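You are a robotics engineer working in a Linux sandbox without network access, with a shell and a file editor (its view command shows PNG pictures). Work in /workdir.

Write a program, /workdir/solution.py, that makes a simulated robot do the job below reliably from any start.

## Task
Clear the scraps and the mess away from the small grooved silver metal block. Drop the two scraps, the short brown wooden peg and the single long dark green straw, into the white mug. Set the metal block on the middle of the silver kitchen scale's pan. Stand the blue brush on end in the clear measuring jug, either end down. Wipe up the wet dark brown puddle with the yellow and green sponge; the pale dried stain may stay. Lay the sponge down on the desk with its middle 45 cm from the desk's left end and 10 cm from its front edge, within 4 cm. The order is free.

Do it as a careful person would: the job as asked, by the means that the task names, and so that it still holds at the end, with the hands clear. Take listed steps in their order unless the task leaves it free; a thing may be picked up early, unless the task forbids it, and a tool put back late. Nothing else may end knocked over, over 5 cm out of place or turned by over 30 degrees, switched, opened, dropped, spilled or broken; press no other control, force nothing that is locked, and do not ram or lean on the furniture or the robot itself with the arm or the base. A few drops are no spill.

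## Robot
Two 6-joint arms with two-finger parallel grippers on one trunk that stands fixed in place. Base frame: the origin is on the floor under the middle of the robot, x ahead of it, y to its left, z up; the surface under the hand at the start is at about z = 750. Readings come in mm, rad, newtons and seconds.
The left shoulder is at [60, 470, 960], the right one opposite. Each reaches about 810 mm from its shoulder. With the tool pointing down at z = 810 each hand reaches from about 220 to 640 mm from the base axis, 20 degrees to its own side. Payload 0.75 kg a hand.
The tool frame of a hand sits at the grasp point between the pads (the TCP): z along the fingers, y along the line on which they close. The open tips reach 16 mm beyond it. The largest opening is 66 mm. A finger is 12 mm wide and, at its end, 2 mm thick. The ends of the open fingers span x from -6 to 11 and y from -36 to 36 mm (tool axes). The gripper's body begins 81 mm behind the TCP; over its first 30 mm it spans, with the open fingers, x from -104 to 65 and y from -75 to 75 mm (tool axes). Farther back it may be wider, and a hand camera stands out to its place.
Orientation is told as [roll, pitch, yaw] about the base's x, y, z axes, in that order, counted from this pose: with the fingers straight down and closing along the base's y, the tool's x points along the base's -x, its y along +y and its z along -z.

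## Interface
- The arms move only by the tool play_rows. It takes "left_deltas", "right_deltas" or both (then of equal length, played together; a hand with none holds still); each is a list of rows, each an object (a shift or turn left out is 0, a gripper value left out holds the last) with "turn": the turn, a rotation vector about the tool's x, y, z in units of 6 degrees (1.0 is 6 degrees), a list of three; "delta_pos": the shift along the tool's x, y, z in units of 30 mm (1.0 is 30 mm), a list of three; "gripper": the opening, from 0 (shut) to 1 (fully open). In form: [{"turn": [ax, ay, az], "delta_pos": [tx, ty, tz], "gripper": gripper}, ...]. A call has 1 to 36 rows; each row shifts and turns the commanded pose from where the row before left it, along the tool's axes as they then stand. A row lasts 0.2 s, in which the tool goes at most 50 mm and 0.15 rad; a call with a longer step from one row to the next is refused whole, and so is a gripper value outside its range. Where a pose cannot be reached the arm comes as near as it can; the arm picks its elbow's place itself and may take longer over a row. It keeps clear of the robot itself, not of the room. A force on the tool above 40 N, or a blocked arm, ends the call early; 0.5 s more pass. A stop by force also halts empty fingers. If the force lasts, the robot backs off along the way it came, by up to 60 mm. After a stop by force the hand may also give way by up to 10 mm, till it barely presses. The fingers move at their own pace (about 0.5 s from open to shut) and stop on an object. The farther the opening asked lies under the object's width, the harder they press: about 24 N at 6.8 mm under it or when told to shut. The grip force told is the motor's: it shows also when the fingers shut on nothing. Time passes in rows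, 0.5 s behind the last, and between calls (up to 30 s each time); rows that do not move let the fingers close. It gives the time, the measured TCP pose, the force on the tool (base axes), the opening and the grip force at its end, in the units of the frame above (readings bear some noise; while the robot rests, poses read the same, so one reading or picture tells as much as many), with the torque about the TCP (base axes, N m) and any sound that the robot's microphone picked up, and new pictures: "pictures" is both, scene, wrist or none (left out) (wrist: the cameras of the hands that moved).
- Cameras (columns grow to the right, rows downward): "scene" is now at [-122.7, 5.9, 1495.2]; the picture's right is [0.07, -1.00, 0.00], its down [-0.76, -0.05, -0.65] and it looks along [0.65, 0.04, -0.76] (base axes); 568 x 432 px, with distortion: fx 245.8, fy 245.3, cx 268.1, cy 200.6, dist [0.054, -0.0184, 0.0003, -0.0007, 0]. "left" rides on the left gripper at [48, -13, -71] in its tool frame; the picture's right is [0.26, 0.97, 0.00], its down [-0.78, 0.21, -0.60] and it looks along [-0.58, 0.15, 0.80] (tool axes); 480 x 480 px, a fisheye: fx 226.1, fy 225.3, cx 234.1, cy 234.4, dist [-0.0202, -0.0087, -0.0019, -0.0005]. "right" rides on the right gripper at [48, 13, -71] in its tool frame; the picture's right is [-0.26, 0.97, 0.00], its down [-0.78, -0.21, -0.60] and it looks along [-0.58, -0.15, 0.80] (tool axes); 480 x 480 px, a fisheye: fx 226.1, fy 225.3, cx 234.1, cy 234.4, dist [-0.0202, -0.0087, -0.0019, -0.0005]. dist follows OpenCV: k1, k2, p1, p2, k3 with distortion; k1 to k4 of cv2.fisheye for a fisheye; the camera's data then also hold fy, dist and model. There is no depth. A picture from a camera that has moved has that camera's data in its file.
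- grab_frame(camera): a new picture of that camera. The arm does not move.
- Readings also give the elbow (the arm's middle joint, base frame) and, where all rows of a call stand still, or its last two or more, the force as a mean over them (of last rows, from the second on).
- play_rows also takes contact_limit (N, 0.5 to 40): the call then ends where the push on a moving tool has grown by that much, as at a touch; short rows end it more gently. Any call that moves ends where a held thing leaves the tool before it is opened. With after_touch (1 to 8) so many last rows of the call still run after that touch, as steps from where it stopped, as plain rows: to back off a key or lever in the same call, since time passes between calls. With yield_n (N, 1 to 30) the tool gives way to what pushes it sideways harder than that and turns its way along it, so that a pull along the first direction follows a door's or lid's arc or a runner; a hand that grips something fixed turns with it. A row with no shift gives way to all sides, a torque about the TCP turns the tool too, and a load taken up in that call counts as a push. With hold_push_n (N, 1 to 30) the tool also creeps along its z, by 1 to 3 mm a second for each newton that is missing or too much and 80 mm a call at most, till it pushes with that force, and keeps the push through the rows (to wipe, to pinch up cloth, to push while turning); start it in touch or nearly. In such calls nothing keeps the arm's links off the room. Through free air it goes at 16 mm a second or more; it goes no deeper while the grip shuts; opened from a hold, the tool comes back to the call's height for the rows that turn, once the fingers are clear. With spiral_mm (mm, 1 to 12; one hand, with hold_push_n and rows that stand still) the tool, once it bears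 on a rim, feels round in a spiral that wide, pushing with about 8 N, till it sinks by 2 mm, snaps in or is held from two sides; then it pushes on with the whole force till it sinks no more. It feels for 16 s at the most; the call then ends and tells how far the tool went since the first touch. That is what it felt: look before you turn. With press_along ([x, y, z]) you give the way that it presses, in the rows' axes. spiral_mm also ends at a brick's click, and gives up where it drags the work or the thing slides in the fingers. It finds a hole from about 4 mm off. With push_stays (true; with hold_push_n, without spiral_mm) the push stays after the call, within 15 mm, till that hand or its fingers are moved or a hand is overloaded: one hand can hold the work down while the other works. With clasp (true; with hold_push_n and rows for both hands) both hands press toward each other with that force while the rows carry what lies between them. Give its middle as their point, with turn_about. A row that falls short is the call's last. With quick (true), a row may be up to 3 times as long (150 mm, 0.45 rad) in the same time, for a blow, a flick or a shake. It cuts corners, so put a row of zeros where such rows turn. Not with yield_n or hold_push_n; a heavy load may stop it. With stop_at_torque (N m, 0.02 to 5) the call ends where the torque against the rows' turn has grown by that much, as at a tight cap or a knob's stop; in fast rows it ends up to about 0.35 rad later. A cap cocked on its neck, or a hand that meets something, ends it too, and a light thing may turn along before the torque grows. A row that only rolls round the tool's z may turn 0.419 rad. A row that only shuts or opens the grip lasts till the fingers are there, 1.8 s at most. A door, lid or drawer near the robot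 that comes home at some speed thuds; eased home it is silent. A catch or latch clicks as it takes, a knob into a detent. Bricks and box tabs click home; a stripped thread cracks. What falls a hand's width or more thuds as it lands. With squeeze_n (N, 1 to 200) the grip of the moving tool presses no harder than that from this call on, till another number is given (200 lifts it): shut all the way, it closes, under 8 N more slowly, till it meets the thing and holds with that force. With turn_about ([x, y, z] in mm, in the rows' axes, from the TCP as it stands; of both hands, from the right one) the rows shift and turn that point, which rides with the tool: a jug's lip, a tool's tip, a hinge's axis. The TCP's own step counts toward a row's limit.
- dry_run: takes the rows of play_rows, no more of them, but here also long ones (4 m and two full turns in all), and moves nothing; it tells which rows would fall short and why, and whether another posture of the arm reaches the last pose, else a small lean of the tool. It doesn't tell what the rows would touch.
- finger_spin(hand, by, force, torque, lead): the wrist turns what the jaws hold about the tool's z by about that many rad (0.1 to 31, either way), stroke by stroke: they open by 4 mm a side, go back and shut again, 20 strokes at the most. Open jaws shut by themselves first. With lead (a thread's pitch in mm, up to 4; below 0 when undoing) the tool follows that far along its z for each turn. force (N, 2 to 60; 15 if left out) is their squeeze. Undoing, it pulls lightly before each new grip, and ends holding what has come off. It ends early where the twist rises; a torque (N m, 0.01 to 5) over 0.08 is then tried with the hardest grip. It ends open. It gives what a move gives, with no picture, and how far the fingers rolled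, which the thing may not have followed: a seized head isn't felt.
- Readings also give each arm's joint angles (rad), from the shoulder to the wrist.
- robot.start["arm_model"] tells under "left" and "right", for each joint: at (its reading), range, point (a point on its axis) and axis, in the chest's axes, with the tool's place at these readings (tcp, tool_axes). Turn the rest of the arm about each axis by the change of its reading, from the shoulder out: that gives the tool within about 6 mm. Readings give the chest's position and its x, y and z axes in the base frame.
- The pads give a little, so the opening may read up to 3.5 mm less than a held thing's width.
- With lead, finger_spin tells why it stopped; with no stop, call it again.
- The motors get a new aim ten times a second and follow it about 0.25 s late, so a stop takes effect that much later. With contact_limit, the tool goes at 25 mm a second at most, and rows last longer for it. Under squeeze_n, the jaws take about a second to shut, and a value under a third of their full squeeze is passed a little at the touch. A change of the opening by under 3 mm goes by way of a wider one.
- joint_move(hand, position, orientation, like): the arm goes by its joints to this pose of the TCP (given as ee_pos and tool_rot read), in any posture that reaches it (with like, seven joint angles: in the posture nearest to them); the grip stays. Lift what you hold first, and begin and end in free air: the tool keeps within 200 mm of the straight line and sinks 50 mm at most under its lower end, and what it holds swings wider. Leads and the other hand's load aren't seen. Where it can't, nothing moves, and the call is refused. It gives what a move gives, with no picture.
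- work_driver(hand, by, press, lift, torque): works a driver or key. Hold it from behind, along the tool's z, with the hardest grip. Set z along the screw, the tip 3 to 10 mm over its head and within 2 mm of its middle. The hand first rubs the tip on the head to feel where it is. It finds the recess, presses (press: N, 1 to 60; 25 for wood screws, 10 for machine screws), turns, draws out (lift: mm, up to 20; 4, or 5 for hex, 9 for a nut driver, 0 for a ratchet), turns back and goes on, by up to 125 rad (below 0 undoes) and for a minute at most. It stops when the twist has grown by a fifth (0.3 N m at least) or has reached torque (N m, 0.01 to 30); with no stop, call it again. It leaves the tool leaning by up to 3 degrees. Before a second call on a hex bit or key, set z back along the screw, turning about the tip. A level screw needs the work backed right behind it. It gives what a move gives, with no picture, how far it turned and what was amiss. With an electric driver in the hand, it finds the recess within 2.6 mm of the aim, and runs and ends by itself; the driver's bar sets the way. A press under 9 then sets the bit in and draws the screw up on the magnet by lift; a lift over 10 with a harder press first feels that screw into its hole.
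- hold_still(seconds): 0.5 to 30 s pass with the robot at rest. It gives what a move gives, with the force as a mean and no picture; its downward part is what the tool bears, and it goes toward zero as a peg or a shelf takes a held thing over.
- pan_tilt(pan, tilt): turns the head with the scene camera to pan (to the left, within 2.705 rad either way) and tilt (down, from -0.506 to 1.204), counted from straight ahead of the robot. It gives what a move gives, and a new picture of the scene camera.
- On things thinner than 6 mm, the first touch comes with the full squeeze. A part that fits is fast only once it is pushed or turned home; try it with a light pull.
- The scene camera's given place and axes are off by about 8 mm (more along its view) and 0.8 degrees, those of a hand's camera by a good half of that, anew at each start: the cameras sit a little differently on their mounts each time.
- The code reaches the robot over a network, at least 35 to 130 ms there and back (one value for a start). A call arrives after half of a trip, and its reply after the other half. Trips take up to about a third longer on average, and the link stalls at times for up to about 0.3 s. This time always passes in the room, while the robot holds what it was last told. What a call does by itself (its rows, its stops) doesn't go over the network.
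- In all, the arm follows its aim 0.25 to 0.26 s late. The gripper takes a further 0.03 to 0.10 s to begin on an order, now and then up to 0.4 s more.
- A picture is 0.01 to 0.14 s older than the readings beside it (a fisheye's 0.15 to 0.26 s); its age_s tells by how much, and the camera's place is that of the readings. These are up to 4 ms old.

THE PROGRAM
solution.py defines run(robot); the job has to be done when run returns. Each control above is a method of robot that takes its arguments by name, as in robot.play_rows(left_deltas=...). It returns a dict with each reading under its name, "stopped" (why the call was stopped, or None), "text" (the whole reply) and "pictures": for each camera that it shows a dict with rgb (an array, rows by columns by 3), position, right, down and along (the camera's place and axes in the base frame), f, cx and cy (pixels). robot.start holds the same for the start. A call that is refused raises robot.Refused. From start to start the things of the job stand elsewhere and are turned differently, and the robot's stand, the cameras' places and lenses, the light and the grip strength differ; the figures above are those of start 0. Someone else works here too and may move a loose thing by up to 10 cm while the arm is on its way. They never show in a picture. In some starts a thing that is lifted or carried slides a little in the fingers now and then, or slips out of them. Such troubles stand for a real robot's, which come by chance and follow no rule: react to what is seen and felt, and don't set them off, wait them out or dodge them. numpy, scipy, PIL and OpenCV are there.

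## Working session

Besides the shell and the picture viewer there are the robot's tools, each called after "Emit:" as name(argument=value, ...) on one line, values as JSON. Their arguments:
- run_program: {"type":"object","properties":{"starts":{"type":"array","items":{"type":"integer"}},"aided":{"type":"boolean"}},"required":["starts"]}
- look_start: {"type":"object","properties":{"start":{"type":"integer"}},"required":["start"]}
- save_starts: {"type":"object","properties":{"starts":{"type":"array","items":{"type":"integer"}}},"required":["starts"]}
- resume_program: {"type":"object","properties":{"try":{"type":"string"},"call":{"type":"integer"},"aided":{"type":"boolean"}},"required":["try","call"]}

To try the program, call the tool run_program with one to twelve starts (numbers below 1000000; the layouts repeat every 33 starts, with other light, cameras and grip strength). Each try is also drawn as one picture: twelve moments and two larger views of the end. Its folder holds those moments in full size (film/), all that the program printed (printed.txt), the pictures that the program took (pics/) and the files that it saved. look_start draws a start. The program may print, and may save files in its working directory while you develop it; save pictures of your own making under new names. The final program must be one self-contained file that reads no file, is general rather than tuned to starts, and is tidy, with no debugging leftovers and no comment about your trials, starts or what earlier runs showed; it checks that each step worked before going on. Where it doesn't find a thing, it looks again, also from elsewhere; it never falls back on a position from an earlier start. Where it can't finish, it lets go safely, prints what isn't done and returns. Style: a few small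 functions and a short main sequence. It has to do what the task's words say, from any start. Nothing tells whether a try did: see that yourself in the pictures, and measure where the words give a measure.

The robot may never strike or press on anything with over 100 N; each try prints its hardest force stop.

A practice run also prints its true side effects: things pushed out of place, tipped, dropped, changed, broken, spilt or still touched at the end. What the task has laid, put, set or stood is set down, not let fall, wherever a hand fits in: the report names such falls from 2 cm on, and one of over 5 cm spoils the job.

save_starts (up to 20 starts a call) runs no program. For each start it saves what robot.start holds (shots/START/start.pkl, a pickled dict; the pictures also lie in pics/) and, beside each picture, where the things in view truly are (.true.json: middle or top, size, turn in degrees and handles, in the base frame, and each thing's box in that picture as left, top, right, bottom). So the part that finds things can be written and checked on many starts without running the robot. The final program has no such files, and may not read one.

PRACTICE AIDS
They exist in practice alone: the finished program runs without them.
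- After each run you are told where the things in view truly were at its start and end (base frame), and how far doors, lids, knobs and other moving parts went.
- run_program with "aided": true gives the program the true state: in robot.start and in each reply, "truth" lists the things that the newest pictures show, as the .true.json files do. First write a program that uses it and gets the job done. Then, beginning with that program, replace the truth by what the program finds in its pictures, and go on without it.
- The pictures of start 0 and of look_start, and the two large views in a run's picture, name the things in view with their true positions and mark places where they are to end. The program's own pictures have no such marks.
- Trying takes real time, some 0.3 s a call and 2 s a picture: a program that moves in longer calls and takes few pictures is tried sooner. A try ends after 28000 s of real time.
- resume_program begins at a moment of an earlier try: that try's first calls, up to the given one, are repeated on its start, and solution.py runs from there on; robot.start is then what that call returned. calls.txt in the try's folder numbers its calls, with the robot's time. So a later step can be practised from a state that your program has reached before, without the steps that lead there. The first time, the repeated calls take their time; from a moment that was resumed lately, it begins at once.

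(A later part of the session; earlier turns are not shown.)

```bash
cd /workdir && cat src/d_job.py
```

```text
# ---------------------------------------------------------------- knowing where things are

# Upright posts that cover each thing: (along, across, radius, height).
POSTS = {
    "block": [(0, 0, 26, 20)],
    "peg": [(x, 0, 6, 9) for x in range(-20, 21, 10)],
    "straw": [(x, 0, 5, 6) for x in range(-60, 61, 12)],
    "sponge": [(x, y, 22, 32) for x in (-27, 0, 27) for y in (-12, 12)],
    "brush": [(x, 0, 15, 30) for x in range(-115, 90, 20)] + [(102, 0, 26, 40)],
    "scale": [(x, y, 30, 18) for x in range(-85, 86, 34) for y in range(-60, 61, 30)],
    "mug": [(0, 0, 41, 95), (0, 0, 70, 85)],
    "jug": [(0, 0, 64, 145), (0, 0, 90, 135)],
    "standing brush": [(70, 0, 45, 245)],
}
FIXTURES = ("scale", "mug", "jug", "desk's corner")


def placed(points, thing):
    """Points of a thing's own frame in the base frame."""
    return np.array(points, float) @ turn_about_z(thing.angle).T + thing.at


def moved(thing, shift):
    return thing._replace(at=thing.at + shift)


def pan_middle(scale):
    """The pan lies behind the scale's display and keys."""
    return scale.at + 18 * heading(wrap(scale.angle, 180)) + 18 * UP


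def sponge_goal(corner):
    return placed([100, -450, 0], corner)


def sight_line(view, place, height):
    """Where the line of sight to a place passes at that height above it."""
    return place + (view.position - place) * height / (view.position[2] - place[2])


class Room:
    """The robot's arms, and what it knows of the things on the desk, as the head camera tells their places."""

    def __init__(self, robot):
        self.robot = robot
        self.left, self.right = Arm(robot, "left"), Arm(robot, "right")
        self.things, self.wet = {}, NOTHING
        self.dropped, self.wiped = set(), False

    def head_view(self, pan=0.3, tilt=0.92):
        return View(self.robot.pan_tilt(pan=pan, tilt=tilt)["pictures"]["scene"])

    def survey(self):
        """Looks the desk over. A scrap that shows through the mug's mouth lies inside, not behind it."""
        view = self.head_view()
        found = {name: find(view, model) for name, model in MODELS.items()}
        found.update({name: found[name] or self.things.get(name) for name in FIXTURES})
        if found["scale"] and not found["block"]:
            found["block"] = find(view, BLOCK_ON_PAN, pan_middle(found["scale"]), 75)
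        if found["jug"] and (standing := find(view, BRUSH_IN_JUG, found["jug"].at, 30)):
            found.update({"standing brush": standing, "brush": None})
        for name in self.dropped:
            if found[name] and gap(sight_line(view, found[name].at, RIM), found["mug"].at) < 50:
                found[name] = None
        self.things = {name: thing for name, thing in found.items() if thing}
        self.wet = max(self.wet, wet_places(view), key=len)

    def other_views(self):
        yield self.head_view(0.6, 0.8)
        yield self.head_view(0.0, 1.05)
        for arm, place in ((self.left, (320, 400)), (self.left, (420, 180)), (self.right, (340, -130))):
            arm.travel([*place, DESK + 270, bearing(place - arm.shoulder[:2]) + 150, 0, 0], self.posts())
            view = arm.look()
            arm.travel(arm.rest, self.posts())
            yield view

    def need(self, name):
        """The thing as last seen; if the survey missed it, it is looked for from elsewhere."""
        if name not in self.things:
            sightings = (find(view, (CLOSE_MODELS if view.close else MODELS)[name]) for view in self.other_views())
            thing = next(filter(None, sightings), None)
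            if thing is None:
                raise Setback(f"the {name} is nowhere to be seen")
            self.things[name] = thing
        return self.things[name]

    def inset(self, place):
        """How far a place lies from the desk's front edge and its left end."""
        corner = self.need("desk's corner").at
        return min(place[0] - corner[0], corner[1] - place[1])

    def posts(self, *ignored):
        posts = [(*placed([x, y, 0], thing)[:2], radius, thing.at[2] + height) for name, thing in self.things.items()
                 if name not in ignored for x, y, radius, height in POSTS.get(name, [])]
        return np.array(posts + [(0, 0, 1, 0)], float)


def sight(arm, model, expected, limit, depth=0):
    """The thing as the hand's camera shows it, no farther than limit from where it is expected."""
    thing = find(arm.look(), model, expected.at, limit + 60, expected.angle, depth)
    if thing is None or gap(thing.at, expected.at) > limit or abs(thing.angle - expected.angle) > 30:
        raise Setback(f"the {arm.side} hand's camera does not show the thing where it was")
    return thing


# ---------------------------------------------------------------- picking up and setting down

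Hold = namedtuple("Hold", [
    "spots", "turns",  # where along a thing it may be held, and at which turns to it
    "leans", "rolls",  # the wanted, least and most lean, and the rolls with which the hand may come in
    "opening", "squeeze", "widths",  # how far the fingers open, how hard they squeeze, and how wide they may then stay
    "tips",  # how far they rise from the desk before they shut
    "body"])  # points that outline it
HOLDS = {
    "block": Hold([0], grid(range(0, 360, 90), [-20, -10, 0, 10, 20]).sum(1), (0, -20, 25), [0], 60, FULL_SQUEEZE, (33, 42), 3,
                  grid([-19, 19], [-19, 19], [0, 20])),
    "peg": Hold([0, -8, 8], [0, 180], (0, -20, 30), [0], 28, FULL_SQUEEZE, (4, 12), 0, grid([-25, 0, 25], [0], [4])),
    "straw": Hold([-30, 30, -40, 40, -50, 50], [0, 180], (-15, -25, 25), [0], 26, FULL_SQUEEZE, (2, 10), 0,
                  grid([-61, -30, 0, 30, 61], [0], [3])),
    "sponge": Hold([0], [0, 180], (0, -20, 20), [-28, 28], OPEN, 10, (28, 52), 12, grid([-45, 0, 45], [-30, 30], [0, 32])),
    "brush": Hold([-70], [0], (15, -20, 25), [0], 42, FULL_SQUEEZE, (19, 29), 4,
                  [(x, 0, np.interp(x, [-125, -65, 20, 100], [15, 18, 27, 36])) for x in range(-125, 120, 12)] + [(125, 0, 21)]),
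}
Grasp = namedtuple("Grasp", "spot turn lean roll")
FINGER_TIPS = np.array([2.5, 0.0, 16.0])
HIGH_LOOK, LOW_LOOK = 115, 48  # how high the finger tips hover
DRAWING = {"block": (2, 0), "sponge": (4, 15)}  # the push in newtons, and how far behind the middle it bears
STROKES = 5  # to and fro, in each lane of the wiping


def grasp_pose(thing, grasp):
    """The pose with the finger tips down on both sides of the thing."""
    return pose_with(FINGER_TIPS, placed([grasp.spot, 0, 0], thing), thing.angle + grasp.turn, grasp.lean)


def way_in(thing, grasp):
    """The poses by which the open fingers get astride the thing, down to about 16 mm above its foot.

    The sponge is nearly as wide as they open, and a finger that catches its edge rolls it over. So the hand
    is rolled: its lower finger comes down well beside the sponge, and shoves it along while the other one follows.
    """
    pose = grasp_pose(thing, grasp)
    if grasp.roll == 0:
        return [raised(pose, 36), raised(pose, 16)]
    side = -np.sign(grasp.roll)
    tip, outward = FINGER_TIPS + [0, side * OPEN / 2, 0], side * heading(pose[3] + 90)
    return [pose_with(tip, thing.at + aside * outward + height * UP, pose[3], grasp.lean, roll)
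            for aside, height, roll in ((47, 60, grasp.roll), (47, 26, grasp.roll), (47, 20, grasp.roll), (21, 20, grasp.roll), (6, 20, 0))]


def plan_grasp(room, arm, name, shift=0):
    """A long thing is best held with its longer end toward the tool's +x, so that it can be turned upright."""
    hold, thing = HOLDS[name], moved(room.need(name), shift)
    wanted, least, most = hold.leans
    options = []
    for grasp in map(Grasp._make, grid(hold.spots, hold.turns, np.arange(least, most + 1, 5), hold.rolls)):
        way = way_in(thing, grasp)
        backward = name == "straw" and grasp.spot * np.cos(np.radians(grasp.turn)) < 0
        overhang = max(45 - room.inset(way[-1]), 0) if grasp.roll else 0
        cost = (0.3 * abs(grasp.lean - (-wanted if backward else wanted)) + 15 * backward + 0.2 * abs(grasp.spot)
                + 0.4 * abs(wrap(grasp.turn, 90)) + 0.02 * abs(arm.swivel(way[-1])) + 3 * overhang)
        poses = [raised(way[-1], -16), raised(grasp_pose(thing, grasp), 130), *subdivided(way[1:], 30, 10)]
        options.append((cost, poses, grasp))
    return arm.choose(options, hand_points(hold.opening), room.posts(name))


def sight_close(room, arm, name, expected, limit):
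    on_pan = name == "block" and room.things[name].at[2] > DESK + 9
    model = BLOCK_ON_PAN if on_pan else BRUSH_HANDLE if name == "brush" else CLOSE_MODELS[name]
    return sight(arm, model, expected, limit, depth=2 if name in ("block", "sponge") else 0)


def hover_over(room, arm, name, grasp):
    """Brings the open fingers to just above their grasp, by the hand's camera; gives the thing as the arm reads it.

    The hand leans otherwise than it reads, so the thing seems to drift as the hand comes down; that drift is carried on.
    """
    thing = moved(room.things[name], arm.offset())
    arm.travel(raised(grasp_pose(thing, grasp), 140), room.posts())
    seen = []
    for height, limit, tolerance in ((HIGH_LOOK, 50, 16), (LOW_LOOK, 25, 7)):
        expected = thing
        for _ in range(3):
            arm.settle(raised(grasp_pose(thing, grasp), height))
            thing = sight_close(room, arm, name, expected, limit)
            if gap(grasp_pose(thing, grasp), arm.position) < tolerance:
                break
        seen.append(grasp_pose(thing, grasp)[:3] * [1, 1, 0])
    return moved(thing, (seen[1] - seen[0]) * (LOW_LOOK - MODELS[name].height) / (HIGH_LOOK - LOW_LOOK))


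def get_astride(room, arm, name, grasp):
    """Lowers the open fingers till they touch down on both sides of the thing; gives it as the arm reads it."""
    thing = hover_over(room, arm, name, grasp)
    arm.grip(HOLDS[name].opening)
    high, low, *shoving = way_in(thing, grasp)
    arm.ease(high)
    arm.ease(low)
    if shoving:
        arm.touch_down(2)
        arm.rise(20)
        for pose in [raised(pose, arm.aim[2] - shoving[0][2]) for pose in subdivided(shoving, 7, 4)]:
            arm.ease(pose)
    arm.touch_down(4)
    return moved(thing, (arm.position - grasp_pose(thing, grasp)[:3]) * UP)


def pick(room, arm, name):
    hold, grasp = HOLDS[name], arm.within_limits(plan_grasp(room, arm, name)).detail
    put_back(room, arm)
    arm.release()
    thing = get_astride(room, arm, name, grasp)
    load = (placed(hold.body, thing) - raised(arm.aim, hold.tips)[:3]) @ tool_axes(arm.aim)
    arm.held, arm.load = name, load - [0, load[:, 1].mean(), 0]
    arm.rise(hold.tips)
    arm.picked_at = arm.aim
    arm.grip(0, hold.squeeze)
    if not (hold.widths[0] < arm.opening < hold.widths[1] and arm.holds()):
        arm.release(hold.opening)
        raise Setback(f"the fingers missed the {name}")
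    arm.offsets.append((thing.at - room.things.pop(name).at)[:2])


def plan_set_down(room, arm, places, cost=lambda place: 0):
    """The hand drifts toward the shoulder as it rises, so the fingers are best opened across that line."""
    middle = arm.load.mean(0)
    rise = -((arm.load - middle) @ tool_axes(arm.picked_at).T)[:, 2].min()
    options = []
    for place in places:
        for swivel in range(-160, 161, 20):
            pose = pose_with(middle, place + rise * UP, bearing(place - arm.shoulder) + swivel, arm.picked_at[4])
            options.append((cost(place) + 0.4 * abs(wrap(swivel, 180)) + 0.02 * abs(swivel), [pose, raised(pose, 100)], None))
    plan = arm.choose(options, arm.shape(), room.posts(*["scale"] * int(places[0][2] > DESK + 9)))
    return shifted(arm.within_limits(plan).poses[0], arm.offset())


def touch_with_load(room, arm, pose):
    """Lowers what the hand holds till it stands; a soft thing is hardly pressed."""
    arm.travel(raised(pose, 60), room.posts())
    arm.settle(raised(pose, 32))
    arm.ease(raised(pose, 14))
    arm.touch_down(2 if arm.held == "sponge" else 4)


def sponge_share(view):
    return np.maximum(view.maps["green"], view.maps["yellow"]).mean()


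def leave_sponge(arm):
    """The sponge may stay wedged between the open fingers; then the desk pushes it flat again."""
    for _ in range(3):
        arm.rise(4)
        arm.release()
        share = sponge_share(arm.look())
        arm.go(raised(arm.aim, 65), step=10)
        if sponge_share(arm.look()) < 0.82 * share:
            return
        arm.ease(raised(arm.aim, -45))
        arm.touch_down(4)
    raise Setback("the sponge sticks between the fingers")


def set_down(room, arm, pose):
    touch_with_load(room, arm, pose)
    if arm.held == "sponge":
        leave_sponge(arm)
    else:
        arm.release(min(arm.opening + 28, OPEN))
        arm.go(raised(arm.aim, 80), step=10)


def plan_drawing(room, arm, name):
    """How the shut fingers can best draw a flat thing to where there is room to grasp it."""
    thing, options = room.need(name), []
    for shift in np.vstack([circle(45, count=12), circle(75, count=12)]):
        body = placed(HOLDS[name].body, moved(thing, shift))
        space = min(clearance(body, room.posts(name)), *map(room.inset, body), 10)
        cost = 50 - plan_grasp(room, arm, name, shift).merit + 5 * (10 - space) + 0.3 * np.linalg.norm(shift)
        for turn, lean in grid(range(0, 360, 20), [-20, 0, 20]):
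            grasp = Grasp(0, turn, lean, 0)
            pose = raised(grasp_pose(thing, grasp), MODELS[name].height - 5)
            options.append((0.3 * cost + 0.2 * abs(lean), [pose, shifted(pose, shift)], (grasp, shift)))
    return arm.choose(options, OPEN_HAND, room.posts(name))


def draw_clear(room, arm, name, grasp, shift):
    push, behind = DRAWING[name]
    pose = shifted(grasp_pose(hover_over(room, arm, name, grasp), grasp), -behind * heading(bearing(shift)))
    arm.grip(0)
    arm.ease(raised(pose, MODELS[name].height + 8))
    arm.touch_down(push)
    arm.press(push, arm.way([arm.aim, shifted(arm.aim, shift)], 5))
    arm.go(raised(arm.aim, 60), step=20)


def make_room(room, name):
    """Draws a flat thing away from its neighbours while neither hand can get at it well."""
    for _ in range(2):
        arm, merit = max(((arm, plan_grasp(room, arm, name).merit) for arm in (room.left, room.right)), key=lambda pair: pair[1])
        if merit > -12 or (drawing := plan_drawing(room, arm, name)).merit <= merit + 10:
            return
        draw_clear(room, arm, name, *drawing.detail)
        arm.travel(arm.rest, room.posts())
        room.survey()


def fetch(room, arm, name):
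    """Picks a thing up; if this arm can't get at it well, the other one first brings it to a free place between them."""
    if name in DRAWING:
        make_room(room, name)
    other = room.left if arm is room.right else room.right
    if plan_grasp(room, arm, name).merit < min(plan_grasp(room, other, name).merit - 15, 10):
        front = room.need("desk's corner").at[0]
        places = grid(front + np.arange(50, 200, 20), np.arange(-100, 200, 20), [DESK])
        pick(room, other, name)
        set_down(room, other, plan_set_down(room, other, places, lambda place: 0.4 * max(gap(place, arm.shoulder), 540)))
        other.travel(other.rest, room.posts())
        room.survey()
    pick(room, arm, name)


def put_back(room, arm):
    if arm.holds():
        set_down(room, arm, arm.picked_at)
    elif arm.held:
        arm.release()


# ---------------------------------------------------------------- the steps

def weigh_block(room):
    room.need("scale")
    fetch(room, room.right, "block")
    set_down(room, room.right, plan_set_down(room, room.right, [pan_middle(room.need("scale"))]))


def block_is_weighed(room):
    block, scale = room.things.get("block"), room.things.get("scale")
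    return bool(block and scale) and np.linalg.norm(block.at - pan_middle(scale)) < 18


def plan_upright(room, arm, place, headroom):
    """The pose in which the long thing in the hand hangs nearly upright, with its far end at the place.

    The hand is best turned across the head camera's view, where it hides nothing.
    """
    near, far = sorted(arm.load[[0, -1]], key=np.linalg.norm)
    along = far - near
    side, droop = np.sign(along[0]), np.degrees(np.arctan2(along[2], abs(along[0])))
    options = []
    for slope, angle in grid([76, 82, 89], range(-180, 180, 10)):
        pose = pose_with(far, place, angle, side * (slope - droop))
        cost = 0.1 * abs(wrap(angle + 90 * (side - 1) + 75)) + 0.5 * abs(slope - 82)
        options.append((cost, [pose, raised(pose, headroom)], None))
    return arm.within_limits(arm.choose(options, hand_points(arm.opening), room.posts())).poses[0]


def find_rim(room, arm):
    """Looks down into the mug, and follows it if it has been moved; gives the mug as the arm reads it."""
    mug = moved(room.need("mug"), arm.offset())
    for _ in range(3):
        pose = pose_with(np.array([45.0, 0, 105]), mug.at + RIM * UP, bearing(mug.at - arm.shoulder))
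        arm.travel(raised(pose, 25), room.posts())
        arm.settle(pose)
        expected, mug = mug, sight(arm, MUG_FROM_ABOVE, mug, 130, depth=3)
        if gap(mug.at, expected.at) < 30:
            break
    arm.settle(pose_with(np.array([20.0, 0, 55]), mug.at + RIM * UP, *arm.aim[3:]))
    return sight(arm, MUG_FROM_CLOSE, mug, 25, depth=2)


def drop_in_mug(room, name):
    arm = room.left
    room.need("mug")
    fetch(room, arm, name)
    rim = find_rim(room, arm).at + RIM * UP
    if name == "straw":
        pose = plan_upright(room, arm, rim - 50 * UP, 110)
        arm.travel(raised(pose, 110), room.posts())
        arm.settle(raised(pose, 70))
    else:
        pose = pose_with(arm.load.mean(0), rim - 6 * UP, *arm.aim[3:])
        arm.settle(raised(pose, 22))
    arm.ease(pose)
    if not arm.holds():
        raise Setback(f"the {name} has left the fingers")
    arm.release(26)
    room.dropped.add(name)
    arm.go(raised(arm.aim, 100), step=20)


def is_in_mug(room, name):
    return name in room.dropped and name not in room.things


def fetch_sponge(room):
    """Picks the sponge up; gives the pose that lays it in its place."""
    goal = sponge_goal(room.need("desk's corner"))
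    fetch(room, room.left, "sponge")
    return plan_set_down(room, room.left, [goal])


def strokes_over(wet, angle):
    """Where the sponge's middle goes, lane by lane to and fro, to cover the wet places with its length at that angle."""
    axes = turn_about_z(angle)
    along, across, _ = (wet @ axes).T
    count = int(np.ceil((np.ptp(along) + 1) / 64))
    middle, way = (along.min() + along.max()) / 2, []
    for lane in middle + (np.arange(count) - (count - 1) / 2) * np.ptp(along) / count:
        inside = across[abs(along - lane) < 33]
        if len(inside):
            spare = max(50 - np.ptp(inside), 20) / 2
            way += [axes @ [lane, end, DESK] for end in (inside.min() - spare, inside.max() + spare)] * STROKES
    return way


def wipe(room, arm):
    """Presses the sponge down a little and rubs it over the main cluster of wet places."""
    wet = room.wet[np.linalg.norm(room.wet - room.wet[len(room.wet) // 2], axis=1) < 150]
    sole = arm.load[::2].mean(0)
    options = []
    for angle in range(-180, 180, 15):
        poses = [pose_with(sole, place, angle, arm.picked_at[4]) for place in strokes_over(wet, angle)]
        ends = poses[::2 * STROKES] + poses[1::2 * STROKES]
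        options.append((2 * len(ends) + 0.02 * abs(arm.swivel(poses[0])), ends, poses))
    plan = arm.within_limits(arm.choose(options, arm.shape(), room.posts()))
    poses = [shifted(pose, arm.offset()) for pose in plan.detail]
    touch_with_load(room, arm, poses[0])
    arm.press(2, arm.way([arm.aim] + [arm.unwound(raised(pose, arm.aim[2] - pose[2])) for pose in poses], 8))
    room.wiped, room.wet = True, NOTHING


def wipe_puddle(room):
    """Wipes till the head camera shows the desk dry, and lays the sponge in its place."""
    if len(room.wet) == 0:
        room.wet = next(filter(len, map(wet_places, room.other_views())), NOTHING)
    if len(room.wet) == 0:
        raise Setback("the puddle is nowhere to be seen")
    arm, pose = room.left, fetch_sponge(room)
    for _ in range(3):
        if len(room.wet):
            wipe(room, arm)
            arm.travel(raised(pose, 60), room.posts())
            room.wet = wet_places(room.head_view())
    set_down(room, arm, pose)


def lay_sponge(room):
    set_down(room, room.left, fetch_sponge(room))


def desk_is_dry(room):
    return room.wiped and len(room.wet) == 0


def sponge_is_laid(room):
    sponge, corner = room.things.get("sponge"), room.things.get("desk's corner")
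    return bool(sponge and corner) and gap(sponge.at, sponge_goal(corner)) < 27


def hang_over_jug(room, arm):
    """Hangs the brush over the jug, following that if it has been moved; gives the pose that stands it on the jug's bottom.

    The hand's camera looks down along the brush, from a little to one side, where the fingers hide less of the jug.
    """
    for ahead, aside in ((10, 20), (25, 35), (-5, 35), (40, 15)):
        jug = room.need("jug")
        pose = shifted(plan_upright(room, arm, jug.at + 4 * UP, 175), arm.offset())
        if arm.aim[4] > -45:
            arm.travel([*raised(pose, 80)[:4], 0, 0], room.posts())
        spy = shifted(pose, turn_about_z(pose[3]) @ [-ahead, -aside, 175])
        arm.travel(raised(spy, 28), room.posts())
        arm.settle(spy)
        room.things["jug"] = find(room.head_view(), MODELS["jug"], jug.at) or jug
        view = arm.look()
        mouth = find(view, JUG_FROM_ABOVE, jug.at + arm.offset(), 55)
        head = find(view, BRUSH_HEAD, arm.position + arm.axes @ arm.load[-3], 65, pose[3] + 180)
        if mouth and head and gap(room.things["jug"].at, jug.at) < 15:
            return np.array([*(arm.position + mouth.at - head.at)[:2], *pose[2:]])
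    raise Setback("the hand's camera does not show both the jug and the brush")


def stand_brush(room):
    arm = room.left
    room.need("jug")
    fetch(room, arm, "brush")
    pose = hang_over_jug(room, arm)
    arm.settle(raised(pose, 165))
    arm.ease(raised(pose, 110))
    if not find(room.head_view(), MODELS["jug"], room.things["jug"].at, 8):
        raise Setback("the brush has caught on the jug")
    arm.ease(raised(pose, 60))
    arm.ease(raised(pose, 22))
    arm.touch_down(4)
    arm.release()
    arm.go(shifted(arm.aim, -110 * arm.aim_axes[:, 2]), step=10)


def brush_stands(room):
    return "standing brush" in room.things


STEPS = [
    (weigh_block, block_is_weighed, "the block is not on the middle of the scale's pan"),
    (partial(drop_in_mug, name="peg"), partial(is_in_mug, name="peg"), "the peg is not in the mug"),
    (partial(drop_in_mug, name="straw"), partial(is_in_mug, name="straw"), "the straw is not in the mug"),
    (stand_brush, brush_stands, "the brush does not stand in the jug"),
    (wipe_puddle, desk_is_dry, "the puddle is not wiped up"),
    (lay_sponge, sponge_is_laid, "the sponge is not in its place"),
]


def attempt(action, *arguments):
    """Tells whether an action went through without a setback."""
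    try:
        action(*arguments)
    except Setback as setback:
        print(setback)
        return False
    return True


def persist(arm, action, *arguments):
    """Tries a move of the arm twice, and once more after unfolding the arm."""
    if not any(attempt(action, *arguments) for _ in range(2)) and attempt(arm.unfold):
        attempt(action, *arguments)


def recover(room):
    """Sets down whatever the hands hold, takes them out of the head camera's way and looks the desk over."""
    for arm in (room.left, room.right):
        persist(arm, put_back, room, arm)
        persist(arm, arm.travel, arm.rest, room.posts())
    room.survey()


def see_to(room, step, is_done, tries):
    """Does a step, and again if need be, till the pictures show that it has worked."""
    for _ in range(tries):
        if not is_done(room):
            attempt(step, room)
            recover(room)


def run(robot):
    room = Room(robot)
    recover(room)
    for tries in (4, 2):
        for step, is_done, _ in STEPS:
            see_to(room, step, is_done, tries)
    undone = [fault for _, is_done, fault in STEPS if not is_done(room)]
    print("Not done: " + "; ".join(undone) if undone else "All done.")
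```

```bash
cd /workdir && cat src/b_see.py; cat dev/sp.py dev/f.sh dev/n.sh dev/s.sh dev/pics.py dev/crop.py; ls runs | tail -30
```

```text
# ---------------------------------------------------------------- seeing

CLIPPED = 245


class View:
    """A picture with its camera, and maps that tell how each pixel's colour differs from the desk's."""

    def __init__(self, picture):
        self.camera = picture
        self.position = np.array(picture["position"], float)
        self.axes = np.array([picture[axis] for axis in ("right", "down", "along")], float)
        self.close = picture["model"] == "fisheye"
        logs = np.log(picture["rgb"].astype(np.float32) + 10)
        red, green, blue = np.moveaxis(logs - self.desk_colour(logs), -1, 0)
        clipped = (picture["rgb"] > CLIPPED) & (picture["rgb"][..., 2:] < 225)
        red, green = (np.where(clipped[..., i], np.maximum(part, blue), part) for i, part in enumerate((red, green)))
        cool, light, leafy = blue - red, (red + green + blue) / 3, green - (red + blue) / 2
        lit = ramp(light, -1.1, -0.7)
        self.maps = {
            "light": light,
            "cool": cool,
            "wood": ramp(cool, 0.4, 0.1) * ramp(leafy, 0.25, 0.15) * lit,
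            "grey": ramp(cool, 0.05, 0.45) * ramp(cool, 1.0, 0.8) * ramp(leafy, 0.25, 0.15) * lit,
            "green": ramp(green - red, 0.2, 0.8) * ramp(leafy, 0.05, 0.2),
            "blue": ramp(cool, 0.55, 1.15) * ramp(leafy, 0.15, 0.05) * ramp(blue, -1.0, -0.6),
            "yellow": ramp(leafy, 0.12, 0.28) * ramp(green - red, -0.04, 0.04) * ramp(red, -0.6, -0.4),
            "wet": ramp(red - green, 0.2, 0.4) * ramp(cool, -0.2, -0.5) * ramp(light, -0.3, -0.5) * ramp(red, -1.35, -1.05),
            "haze": ramp(cool, 0.01, 0.12) * ramp(cool, 0.32, 0.24) * lit,
            "bare": ramp(cool, 0.35, 0.25) * ramp(abs(light), 0.6, 0.45),
            "dark": ramp(red, 0, -1.6),
            "brown": 0.2 - light,
            "tan": ramp(cool, -0.05, -0.3) * ramp(light, 0.05, -0.2),
            "shine": ramp(blue, -0.6, 0.5),
        }

    def desk_colour(self, logs):
        """The wood's usual brightness, with the hue that it has where it is not overexposed."""
        points = grid(np.arange(270, 650, 8), np.arange(-300, 450, 8), [DESK])
        colours = np.stack([self.sample(logs[..., i], points) for i in range(3)], -1)
        colours = colours[colours[:, 0] > np.percentile(colours[:, 0], 97) - 0.6]
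        warmth = colours[:, 0] - colours[:, 2]
        wood = colours[abs(warmth - np.percentile(warmth, 75)) < 0.12]
        plain = wood[wood[:, 0] <= max(np.log(CLIPPED + 10), np.percentile(wood[:, 0], 15))]
        return (np.median(plain - plain[:, 2:], 0) + np.median(wood[:, 2])).astype(np.float32)

    def told_in(self, origin, axes):
        """The same view, with the camera's place told in another frame."""
        view = copy(self)
        view.position, view.axes = (self.position - origin) @ axes, self.axes @ axes
        return view

    def project(self, points):
        """The pixel columns and rows of points."""
        x, y, z = np.moveaxis((points - self.position) @ self.axes.T, -1, 0).astype(np.float32)
        k = [float(value) for value in self.camera["dist"]]
        radius = np.hypot(x, y) + 1e-6
        if self.close:
            angle = np.arctan2(radius, z)
            a2 = np.minimum(angle, 1.4) ** 2
            scale = angle * (1 + a2 * (k[0] + a2 * (k[1] + a2 * (k[2] + a2 * k[3])))) / radius
        else:
            z = np.maximum(z, 1)
            a2 = np.minimum(radius / z, 1.6) ** 2
            scale = (1 + a2 * (k[0] + a2 * (k[1] + a2 * k[4]))) / z
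        return self.camera["cx"] + self.camera["f"] * scale * x, self.camera["cy"] + self.camera["fy"] * scale * y

    def sample(self, image, points):
        """The values of an image, or of the map of that name, where points show in it."""
        image = self.maps[image] if isinstance(image, str) else image
        columns, rows = self.project(points)
        return ndimage.map_coordinates(image, [rows, columns], order=1, mode="constant")


Found = namedtuple("Found", "at angle score")
Model = namedtuple("Model", "height step turn period hint score least")


def circle(radius, z=0.0, count=24):
    return np.array([radius * heading(angle) + z * UP for angle in np.arange(count) * 360 / count])


def outline(length, width, margins, corner=8.0, count=5):
    """Points along a rectangle's four sides, so far outside it as each of the margins tells."""
    along, across = (np.linspace(corner - size / 2, size / 2 - corner, count) for size in (length, width))
    margins = np.array(margins, float)
    return np.vstack([grid(along, side * (width / 2 + margins), [0]) for side in (1, -1)]
                     + [grid(side * (length / 2 + margins), across, [0]) for side in (1, -1)])


def blob(cue, radius):
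    """A quick hint for where a thing may be: much of the cue in a disc."""
    return lambda probe: probe(cue, np.vstack([circle(radius, count=8), circle(radius / 2, count=5)])).mean(-1)


def speck(cue, inner, outer):
    """A quick hint for where a small thing may be: more of the cue in a disc than in most of a ring around."""
    return lambda probe: blob(cue, inner)(probe) - np.sort(probe(cue, circle(outer, count=12)), -1)[:, 8]


def edge_contrast(probe, cue, length, width, corner):
    margins = np.array([1.0, 3.0, 6.0])
    return (probe(cue, outline(length, width, -margins, corner)).mean(-1)
            - probe(cue, outline(length, width, margins, corner)).mean(-1))


def ridge(probe, cue, length, width, count):
    """How well a rod of that size stands out, along all its length and no farther."""
    def relief(along, across=0):
        middle = sum(probe(cue, grid(along, [across + y], [0])) for y in (-width / 3, 0, width / 3)) / 3
        return middle - np.maximum(*(probe(cue, grid(along, [across + y], [0])) for y in (-width / 2 - 5, width / 2 + 5)))
    body = np.sort(relief(np.linspace(2 - length / 2, length / 2 - 2, count)), -1)
    strength = np.maximum((body.mean(-1) + body[:, count // 4]) / 2, 1e-3)
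    beyond = [np.maximum(relief(side * (length / 2 + np.array([3, 7, 14])), across), 0).mean(-1)
              for side in (1, -1) for across in (-5, 0, 5)]
    return np.sqrt(strength) * ramp(np.max(beyond, 0) / strength, 0.7, 0)


def straw_score(probe):
    return ridge(probe, "dark", 123, 5, 20) * ramp(probe("dark", grid(np.linspace(-55, 55, 6), [-12, 12], [0])).mean(-1), 0.6, 0.3)


def peg_score(probe):
    """A short brown rod; unlike a shadow at a thing's foot, it has the bare desk's hue on both sides."""
    rod = grid([-16, -8, 0, 8, 16], [-2, 0, 2], [0])
    brown = ramp(probe("cool", rod).mean(-1), 0.1, -0.1) * ramp(probe("dark", rod).mean(-1), 0.8, 0.3)
    desk = probe("wood", outline(49, 9, [10], 0, 4)).mean(-1)
    tint = np.maximum(*(abs(probe("cool", grid([-20, -7, 7, 20], [y], [0])).mean(-1)) for y in (-13, 13)))
    return ridge(probe, "brown", 49, 8, 12) * brown * ramp(desk, 0.6, 0.85) * (1 - 0.4 * ramp(tint, 0.05, 0.13))


def close_peg_score(probe):
    """From close by, the peg's own hue shows."""
    return ridge(probe, "tan", 49, 8, 12)


def fourfold(*points):
    return np.vstack([np.array([(x, y, 0) for x, y in points]) @ turn_about_z(angle).T for angle in (0, 90, 180, 270)])


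METAL = fourfold((6, 6), (10, 10), (14, 14), (17, 17), (17.3, 11), (11, 17.3), (3.5, 3.5))
GROOVES = fourfold((10, 0), (12, 4), (12, -4), (15, 0))


def groove_score(probe):
    """The block's cut face: a bright cross with arrow heads, and dark grooves between its arms."""
    return probe("shine", METAL).mean(-1) - probe("shine", GROOVES).mean(-1)


def block_score(probe):
    pattern = groove_score(probe)
    grey = probe("grey", METAL).mean(-1) - probe("grey", outline(38, 38, [12], -4, 4)).mean(-1)
    return np.minimum(pattern + 0.1, 2 * grey) + 0.3 * (pattern + grey)


def sponge_score(probe):
    """Green side up or, failing that, yellow side up."""
    return np.maximum(edge_contrast(probe, "green", 90, 60, 9),
                      edge_contrast(probe, "yellow", 90, 60, 9) * ramp(blob("yellow", 25)(probe), 0.5, 0.8))


def sponge_hint(probe):
    return blob("green", 25)(probe) + blob("yellow", 25)(probe)


def scale_score(probe):
    return edge_contrast(probe, "grey", 220, 170, 18) * ramp(blob("grey", 70)(probe), 0, 0.5)


def brush_contrast(probe, inside, outside):
    """The origin is the middle of the brush; its head lies toward +x, and higher than the handle's end."""
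    def blue(points):
        return probe("blue", np.c_[points[:, :2], np.interp(points[:, 0], [-125, -65, 20, 100], [-10, -7, 2, 11])]).mean(-1)
    return blue(inside) - blue(outside)


def handle_score(probe):
    along = [-105, -85, -65, -45, -25]
    return brush_contrast(probe, np.vstack([grid(along, [-8, -4, 4, 8]), grid([-123, -120, -116], [-3, 3])]),
                          np.vstack([grid(along, [-17, -13, 13, 17]), grid([-127, -131, -138], [-3, 3])]))


def brush_score(probe):
    neck = brush_contrast(probe, grid([10, 40, 70], [-3, 3]), grid([10, 40, 65], [-16, 16]))
    head = brush_contrast(probe, circle(15, count=10) + [102, 0, 0], circle(28, count=10)[np.arange(-3, 4)] + [102, 0, 0])
    return (handle_score(probe) + neck + head) / 3


def mug_score(probe):
    """The rim: a white ring that is brighter than the inner wall, on a white body."""
    white = probe("grey", np.vstack([circle(36, count=12), circle(24, -45, 8), circle(24, -85, 8)])).mean(-1)
    inward = np.clip(probe("light", circle(37)) - probe("light", circle(30)), -0.2, 0.25).mean(-1)
    outward = np.clip(probe("shine", circle(37)) - probe("shine", circle(43)), -0.3, 0.3).mean(-1)
    return (inward + outward) * white ** 2


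def ring_score(probe):
    """The mug's white rim, from close by."""
    return (probe("grey", np.vstack([circle(38), circle(36)])) - probe("grey", np.vstack([circle(40), circle(43)]))).mean(-1)


def rim_score(probe):
    """The mug from right above: the rim around a dark bottom."""
    return ring_score(probe) * ramp(probe("dark", circle(15, -85, 8)).mean(-1), 0.2, 0.6)


def jug_score(probe):
    """The outline of the clear cone, inside which the desk looks a little grey."""
    def contrast(inner, outer):
        return (probe("haze", inner, facing=True) - probe("haze", outer, facing=True)).mean(-1)

    def flank(side, margins):
        return np.array([(0, side * (47 + 0.09 * z + margin), z) for z in np.linspace(5, 110, 8) for margin in margins])

    def foot(margins):
        return np.array([(48 + margin) * heading(angle) for angle in np.linspace(120, 240, 7) for margin in margins])
    parts = np.array([contrast(flank(side, [-3, -7]), flank(side, [3, 7])) for side in (1, -1)]
                     + [contrast(foot([-4, -9]), foot([4, 9]))])
    return (2 * parts.mean(0) + parts.min(0)) / 3 * ramp(blob("haze", 35)(probe), 0.2, 0.6)


def mouth_score(probe):
    """The jug's rim from above, as far as the hand leaves it in view: its wall veils the desk a little."""
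    rings = [circle(58 + margin, count=40) for margin in (-6, -2.5, 2.5, 6)]
    veil = [probe("cool", ring) - probe("light", ring) for ring in rings]
    in_view = np.min([probe("bare", ring) for ring in rings], 0)
    return (in_view * np.clip((np.minimum(*veil[:2]) - np.maximum(*veil[2:])) / 0.05, -1, 1)).mean(-1)


def head_score(probe):
    """The blue disc of the brush's head, as the hand sees it along the handle, with the bristles toward +x."""
    def tint(margin):
        return ramp(probe("cool", circle(1, count=16)[4:13] * [10 + margin, 22 + margin, 0] - [8, 0, 0]), 0.2, 0.9).mean(-1)
    return (tint(-5) + tint(-2) - tint(2) - tint(6)) / 2


def standing_score(probe):
    """The brush as it leans in the jug, toward +x; the origin is the middle of the jug."""
    return probe("blue", np.linspace([-20, 0, 30], [72, 0, 205], 16)).mean(-1)


def corner_score(probe):
    """The desk's front edge and its left end, from the corner where they meet."""
    def edges(margins):
        return grid(margins, np.linspace(-30, -520, 24), [0]), grid(np.linspace(30, 400, 18), np.negative(margins), [0])
    contrasts = np.array([(probe("wood", inner) - probe("wood", outer)).mean(-1)
                          for inner, outer in zip(edges([2, 6, 12]), edges([-2, -6, -12]))])
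    return (contrasts.mean(0) + contrasts.min(0)) / 2


def corner_hint(probe):
    return (probe("wood", grid([15], [-100, -200, -300], [0])) - probe("wood", grid([-15], [-100, -200, -300], [0]))
            + probe("wood", grid([80, 160, 240], [-25], [0])) - probe("wood", grid([80, 160, 240], [25], [0]))).mean(-1)


def tips_score(probe):
    """The open fingers' dark tips, in the tool's frame: their inner edges and the edges that slope away."""
    margins = np.array([0.4, 1.0, 2.0])

    def edges(side, margins):
        sloping = grid(margins, [36, 39, 42], [0])
        sloping[:, 0] += 9 - 0.32 * (sloping[:, 1] - 33)
        return [points * [1, side, 1] for points in (grid([1, 3, 5], 33 - margins, [0]), sloping)]
    contrasts = np.array([(probe("dark", inner) - probe("dark", outer)).mean(-1) for side in (1, -1)
                          for inner, outer in zip(edges(side, -margins), edges(side, margins))])
    return (contrasts.mean(0) + contrasts.min(0)) / 2


MODELS = {
    "straw": Model(3, 3, 4, 180, speck("dark", 1, 11), straw_score, 0.4),
    "peg": Model(5, 3, 10, 180, speck("brown", 2, 13), peg_score, 0.33),
    "block": Model(20, 2.5, 10, 90, speck("grey", 14, 38), block_score, 0.63),
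    "sponge": Model(32, 5, 12, 180, sponge_hint, sponge_score, 0.15),
    "brush": Model(25, 5, 4, 360, blob("blue", 6), brush_score, 0.35),
    "scale": Model(18, 6, 6, 180, blob("grey", 75), scale_score, 0.2),
    "mug": Model(RIM, 3, 0, 0, blob("grey", 36), mug_score, 0.06),
    "jug": Model(0, 4, 0, 0, blob("haze", 35), jug_score, 0.2),
    "desk's corner": Model(0, 6, 2, 24, corner_hint, corner_score, 0.3),
}
CLOSE_MODELS = {**MODELS, "peg": Model(5, 3, 10, 180, speck("tan", 2, 13), close_peg_score, 0.62)}
BLOCK_ON_PAN = Model(20, 2.5, 10, 90, None, groove_score, 0.2)
BRUSH_HANDLE = Model(25, 4, 5, 60, None, handle_score, 0.35)
BRUSH_HEAD = Model(0, 3, 0, 0, None, head_score, 0.25)
JUG_FROM_ABOVE = Model(145, 3, 0, 0, None, mouth_score, 0.25)
BRUSH_IN_JUG = Model(0, 5, 8, 360, None, standing_score, 0.4)
MUG_FROM_ABOVE = Model(RIM, 2.5, 0, 0, None, rim_score, 0.25)
MUG_FROM_CLOSE = Model(RIM, 2, 0, 0, None, ring_score, 0.2)
OPEN_TIPS = Model(0, 1, 0, 0, None, tips_score, 0.4)


def rate(view, score, poses):
    """A score at each pose (x, y, z, angle); it probes the view's maps at points of the thing's own frame."""
    def probe(cue, points, facing=False):
        away = poses[:, :2] - view.position[:2]
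        angle = (np.arctan2(away[:, 1], away[:, 0]) if facing else np.radians(poses[:, 3]))[:, None]
        x, y, z = np.asarray(points, float).T
        turned = np.broadcast_arrays(x * np.cos(angle) - y * np.sin(angle), x * np.sin(angle) + y * np.cos(angle), z)
        return view.sample(cue, poses[:, None, :3] + np.stack(turned, -1))
    return score(probe)


def refine(view, model, pose, depth):
    """Climbs to the best pose near the given one; depth is the first step along the line of sight."""
    steps = np.arange(-2, 3)
    for shrink in (1, 0.6, 0.35, 0.2, 0.1):
        sight = (pose[:3] - view.position) / (pose[2] - view.position[2])
        shifts = steps * model.step / 2
        moves = shrink * grid(shifts, shifts, [0], np.unique(steps * model.turn / 3), np.unique(steps * depth))
        poses = pose + moves[:, :4] + np.outer(moves[:, 4], [*sight, 0])
        scores = rate(view, model.score, poses)
        pose = poses[scores.argmax()]
    return Found(pose[:3] - model.height * UP, pose[3], scores.max())


def find(view, model, near=None, radius=130, angle=0, depth=0):
    """Where the thing stands, on the desk or around near and level with it; None if it shows nowhere."""
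    area = WORK_AREA if near is None else [(near[i] - radius, near[i] + radius) for i in (0, 1)]
    level = DESK if near is None else near[2]
    places = grid(*(np.arange(*span, model.step) for span in area), [level + model.height], [angle])
    turns = np.arange(-model.period / 2, model.period / 2, model.turn) if model.period else [0]
    if model.hint:
        places = places[np.argsort(-rate(view, model.hint, places))[:30000 // len(turns)]]
    poses = np.vstack([places + [0, 0, 0, turn] for turn in turns])
    scores = rate(view, model.score, poses)
    best = []
    for _ in range(3):
        pose = poses[scores.argmax()]
        best.append(refine(view, model, pose, depth))
        scores[np.hypot(*(poses[:, :2] - pose[:2]).T) < 20] = -1
    found = max(best, key=lambda candidate: candidate.score)
    return found if found.score >= model.least else None


def wet_places(view):
    """The points of the desk, 3 mm apart, that lie in wet patches larger than a drop."""
    xs, ys = np.arange(WORK_AREA[0][0], 620, 3), np.arange(*WORK_AREA[1], 3)
    places = grid(xs, ys, [DESK])
    patches = ndimage.label(view.sample("wet", places).reshape(len(xs), len(ys)) > 0.5)[0].ravel()
    return places[(patches > 0) & (np.bincount(patches)[patches] >= 8)]


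import sys,pickle,numpy as np
np.set_printoptions(precision=0,suppress=True,linewidth=200)
L=pickle.load(open(f'/workdir/runs/{sys.argv[1]}/log.pkl','rb')); a,b=int(sys.argv[2]),int(sys.argv[3]); last=None
for i in range(a,min(b+1,len(L))):
    n,k,r=L[i]; s=''
    t=[t for t in r.get('truth',[]) if t['name']=='sponge']
    if t and r.get('pictures'): s=f"SP {np.array(t[0]['centre'])} {np.array(t[0]['corners']).ravel()} top {t[0]['top_z']}"
    o={x:y for x,y in k.items() if 'deltas' not in x and x!='press_along'}
    if 'left_ee_pos' in r: print(i,n[:4],len(k.get('left_deltas',[])),o,np.array(r['left_ee_pos']),np.degrees(r['left_tool_rot']),'F',np.array(r['left_wrist_force']),'w',r['left_grip_width'],r['left_grip_force'],s)
    else: print(i,n,s)
f () 
{ 
    dev/n.sh $1 | grep -v "BLOCK_ON_PAN\| wet [0-9]* \[\|plan right -inf" | awk -v a=$2 -v b=$3 '{ if (match($0,/#[0-9]+/)) n=substr($0,RSTART+1,RLENGTH-1)+0; if (n>=a && n<=b) print }' | uniq
}
f "$@"
#!/bin/sh
grep -v "sfind [^h][^[]*\[[^d]*$" /workdir/runs/$1/notes.txt | grep -v "OPEN_TIPS\|BRUSH_IN_JUG NONE" | cut -c1-170
#!/bin/sh
python3 /workdir/dev/show.py "$@" | sed 's/np.float64//g; s/.press_along.: [^]]*\]//' | cut -c1-190
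import sys,pickle,numpy as np,glob,cv2
sys.path.insert(0,'/workdir/dev')
from montage import montage
# pics.py run:call,call run:call ... 
ims=[];lab=[]
for a in sys.argv[1:]:
    d,c=a.split(':'); L=pickle.load(open(glob.glob(f'/workdir/runs/{d}')[0]+'/log.pkl','rb'))
    for i in c.split(','):
        for n,p in L[int(i)][2]['pictures'].items():
            im=p['rgb'][...,::-1].copy()
            if n=='scene': im=cv2.resize(im[50:290,150:390],(480,480),interpolation=cv2.INTER_CUBIC)
            ims.append(im); lab.append(d.split('_')[-1]+':'+i)
montage(ims,min(3,len(ims)),'/workdir/view/m.png',labels=lab)
import sys,pickle,numpy as np,glob,cv2
sys.path.insert(0,'/workdir/dev')
from montage import montage
# crop.py x0,y0,size run:call,call ...
x0,y0,s=map(int,sys.argv[1].split(','))
ims=[];lab=[]
for a in sys.argv[2:]:
    d,c=a.split(':'); L=pickle.load(open(glob.glob(f'/workdir/runs/{d}')[0]+'/log.pkl','rb'))
    for i in c.split(','):
        for n,p in L[int(i)][2]['pictures'].items():
            im=p['rgb'][...,::-1].copy()
            if n=='scene': im=cv2.resize(im[y0:y0+s,x0:x0+s],(480,480),interpolation=cv2.INTER_CUBIC)
            ims.append(im); lab.append(d.split('_')[-1]+':'+i)
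montage(ims,min(3,len(ims)),'/workdir/view/m.png',labels=lab)
024_start3
024_start8
025_start3
026_start22
027_start20
028_start102
028_start107
028_start108
028_start109
028_start114
028_start121
029_start108
029_start109
030_start102
030_start108
030_start109
030_start114
030_start140
031_start133
031_start135
031_start142
031_start151
032_start134
032_start136
032_start138
032_start139
032_start143
032_start144
033_start136
034_start134
```

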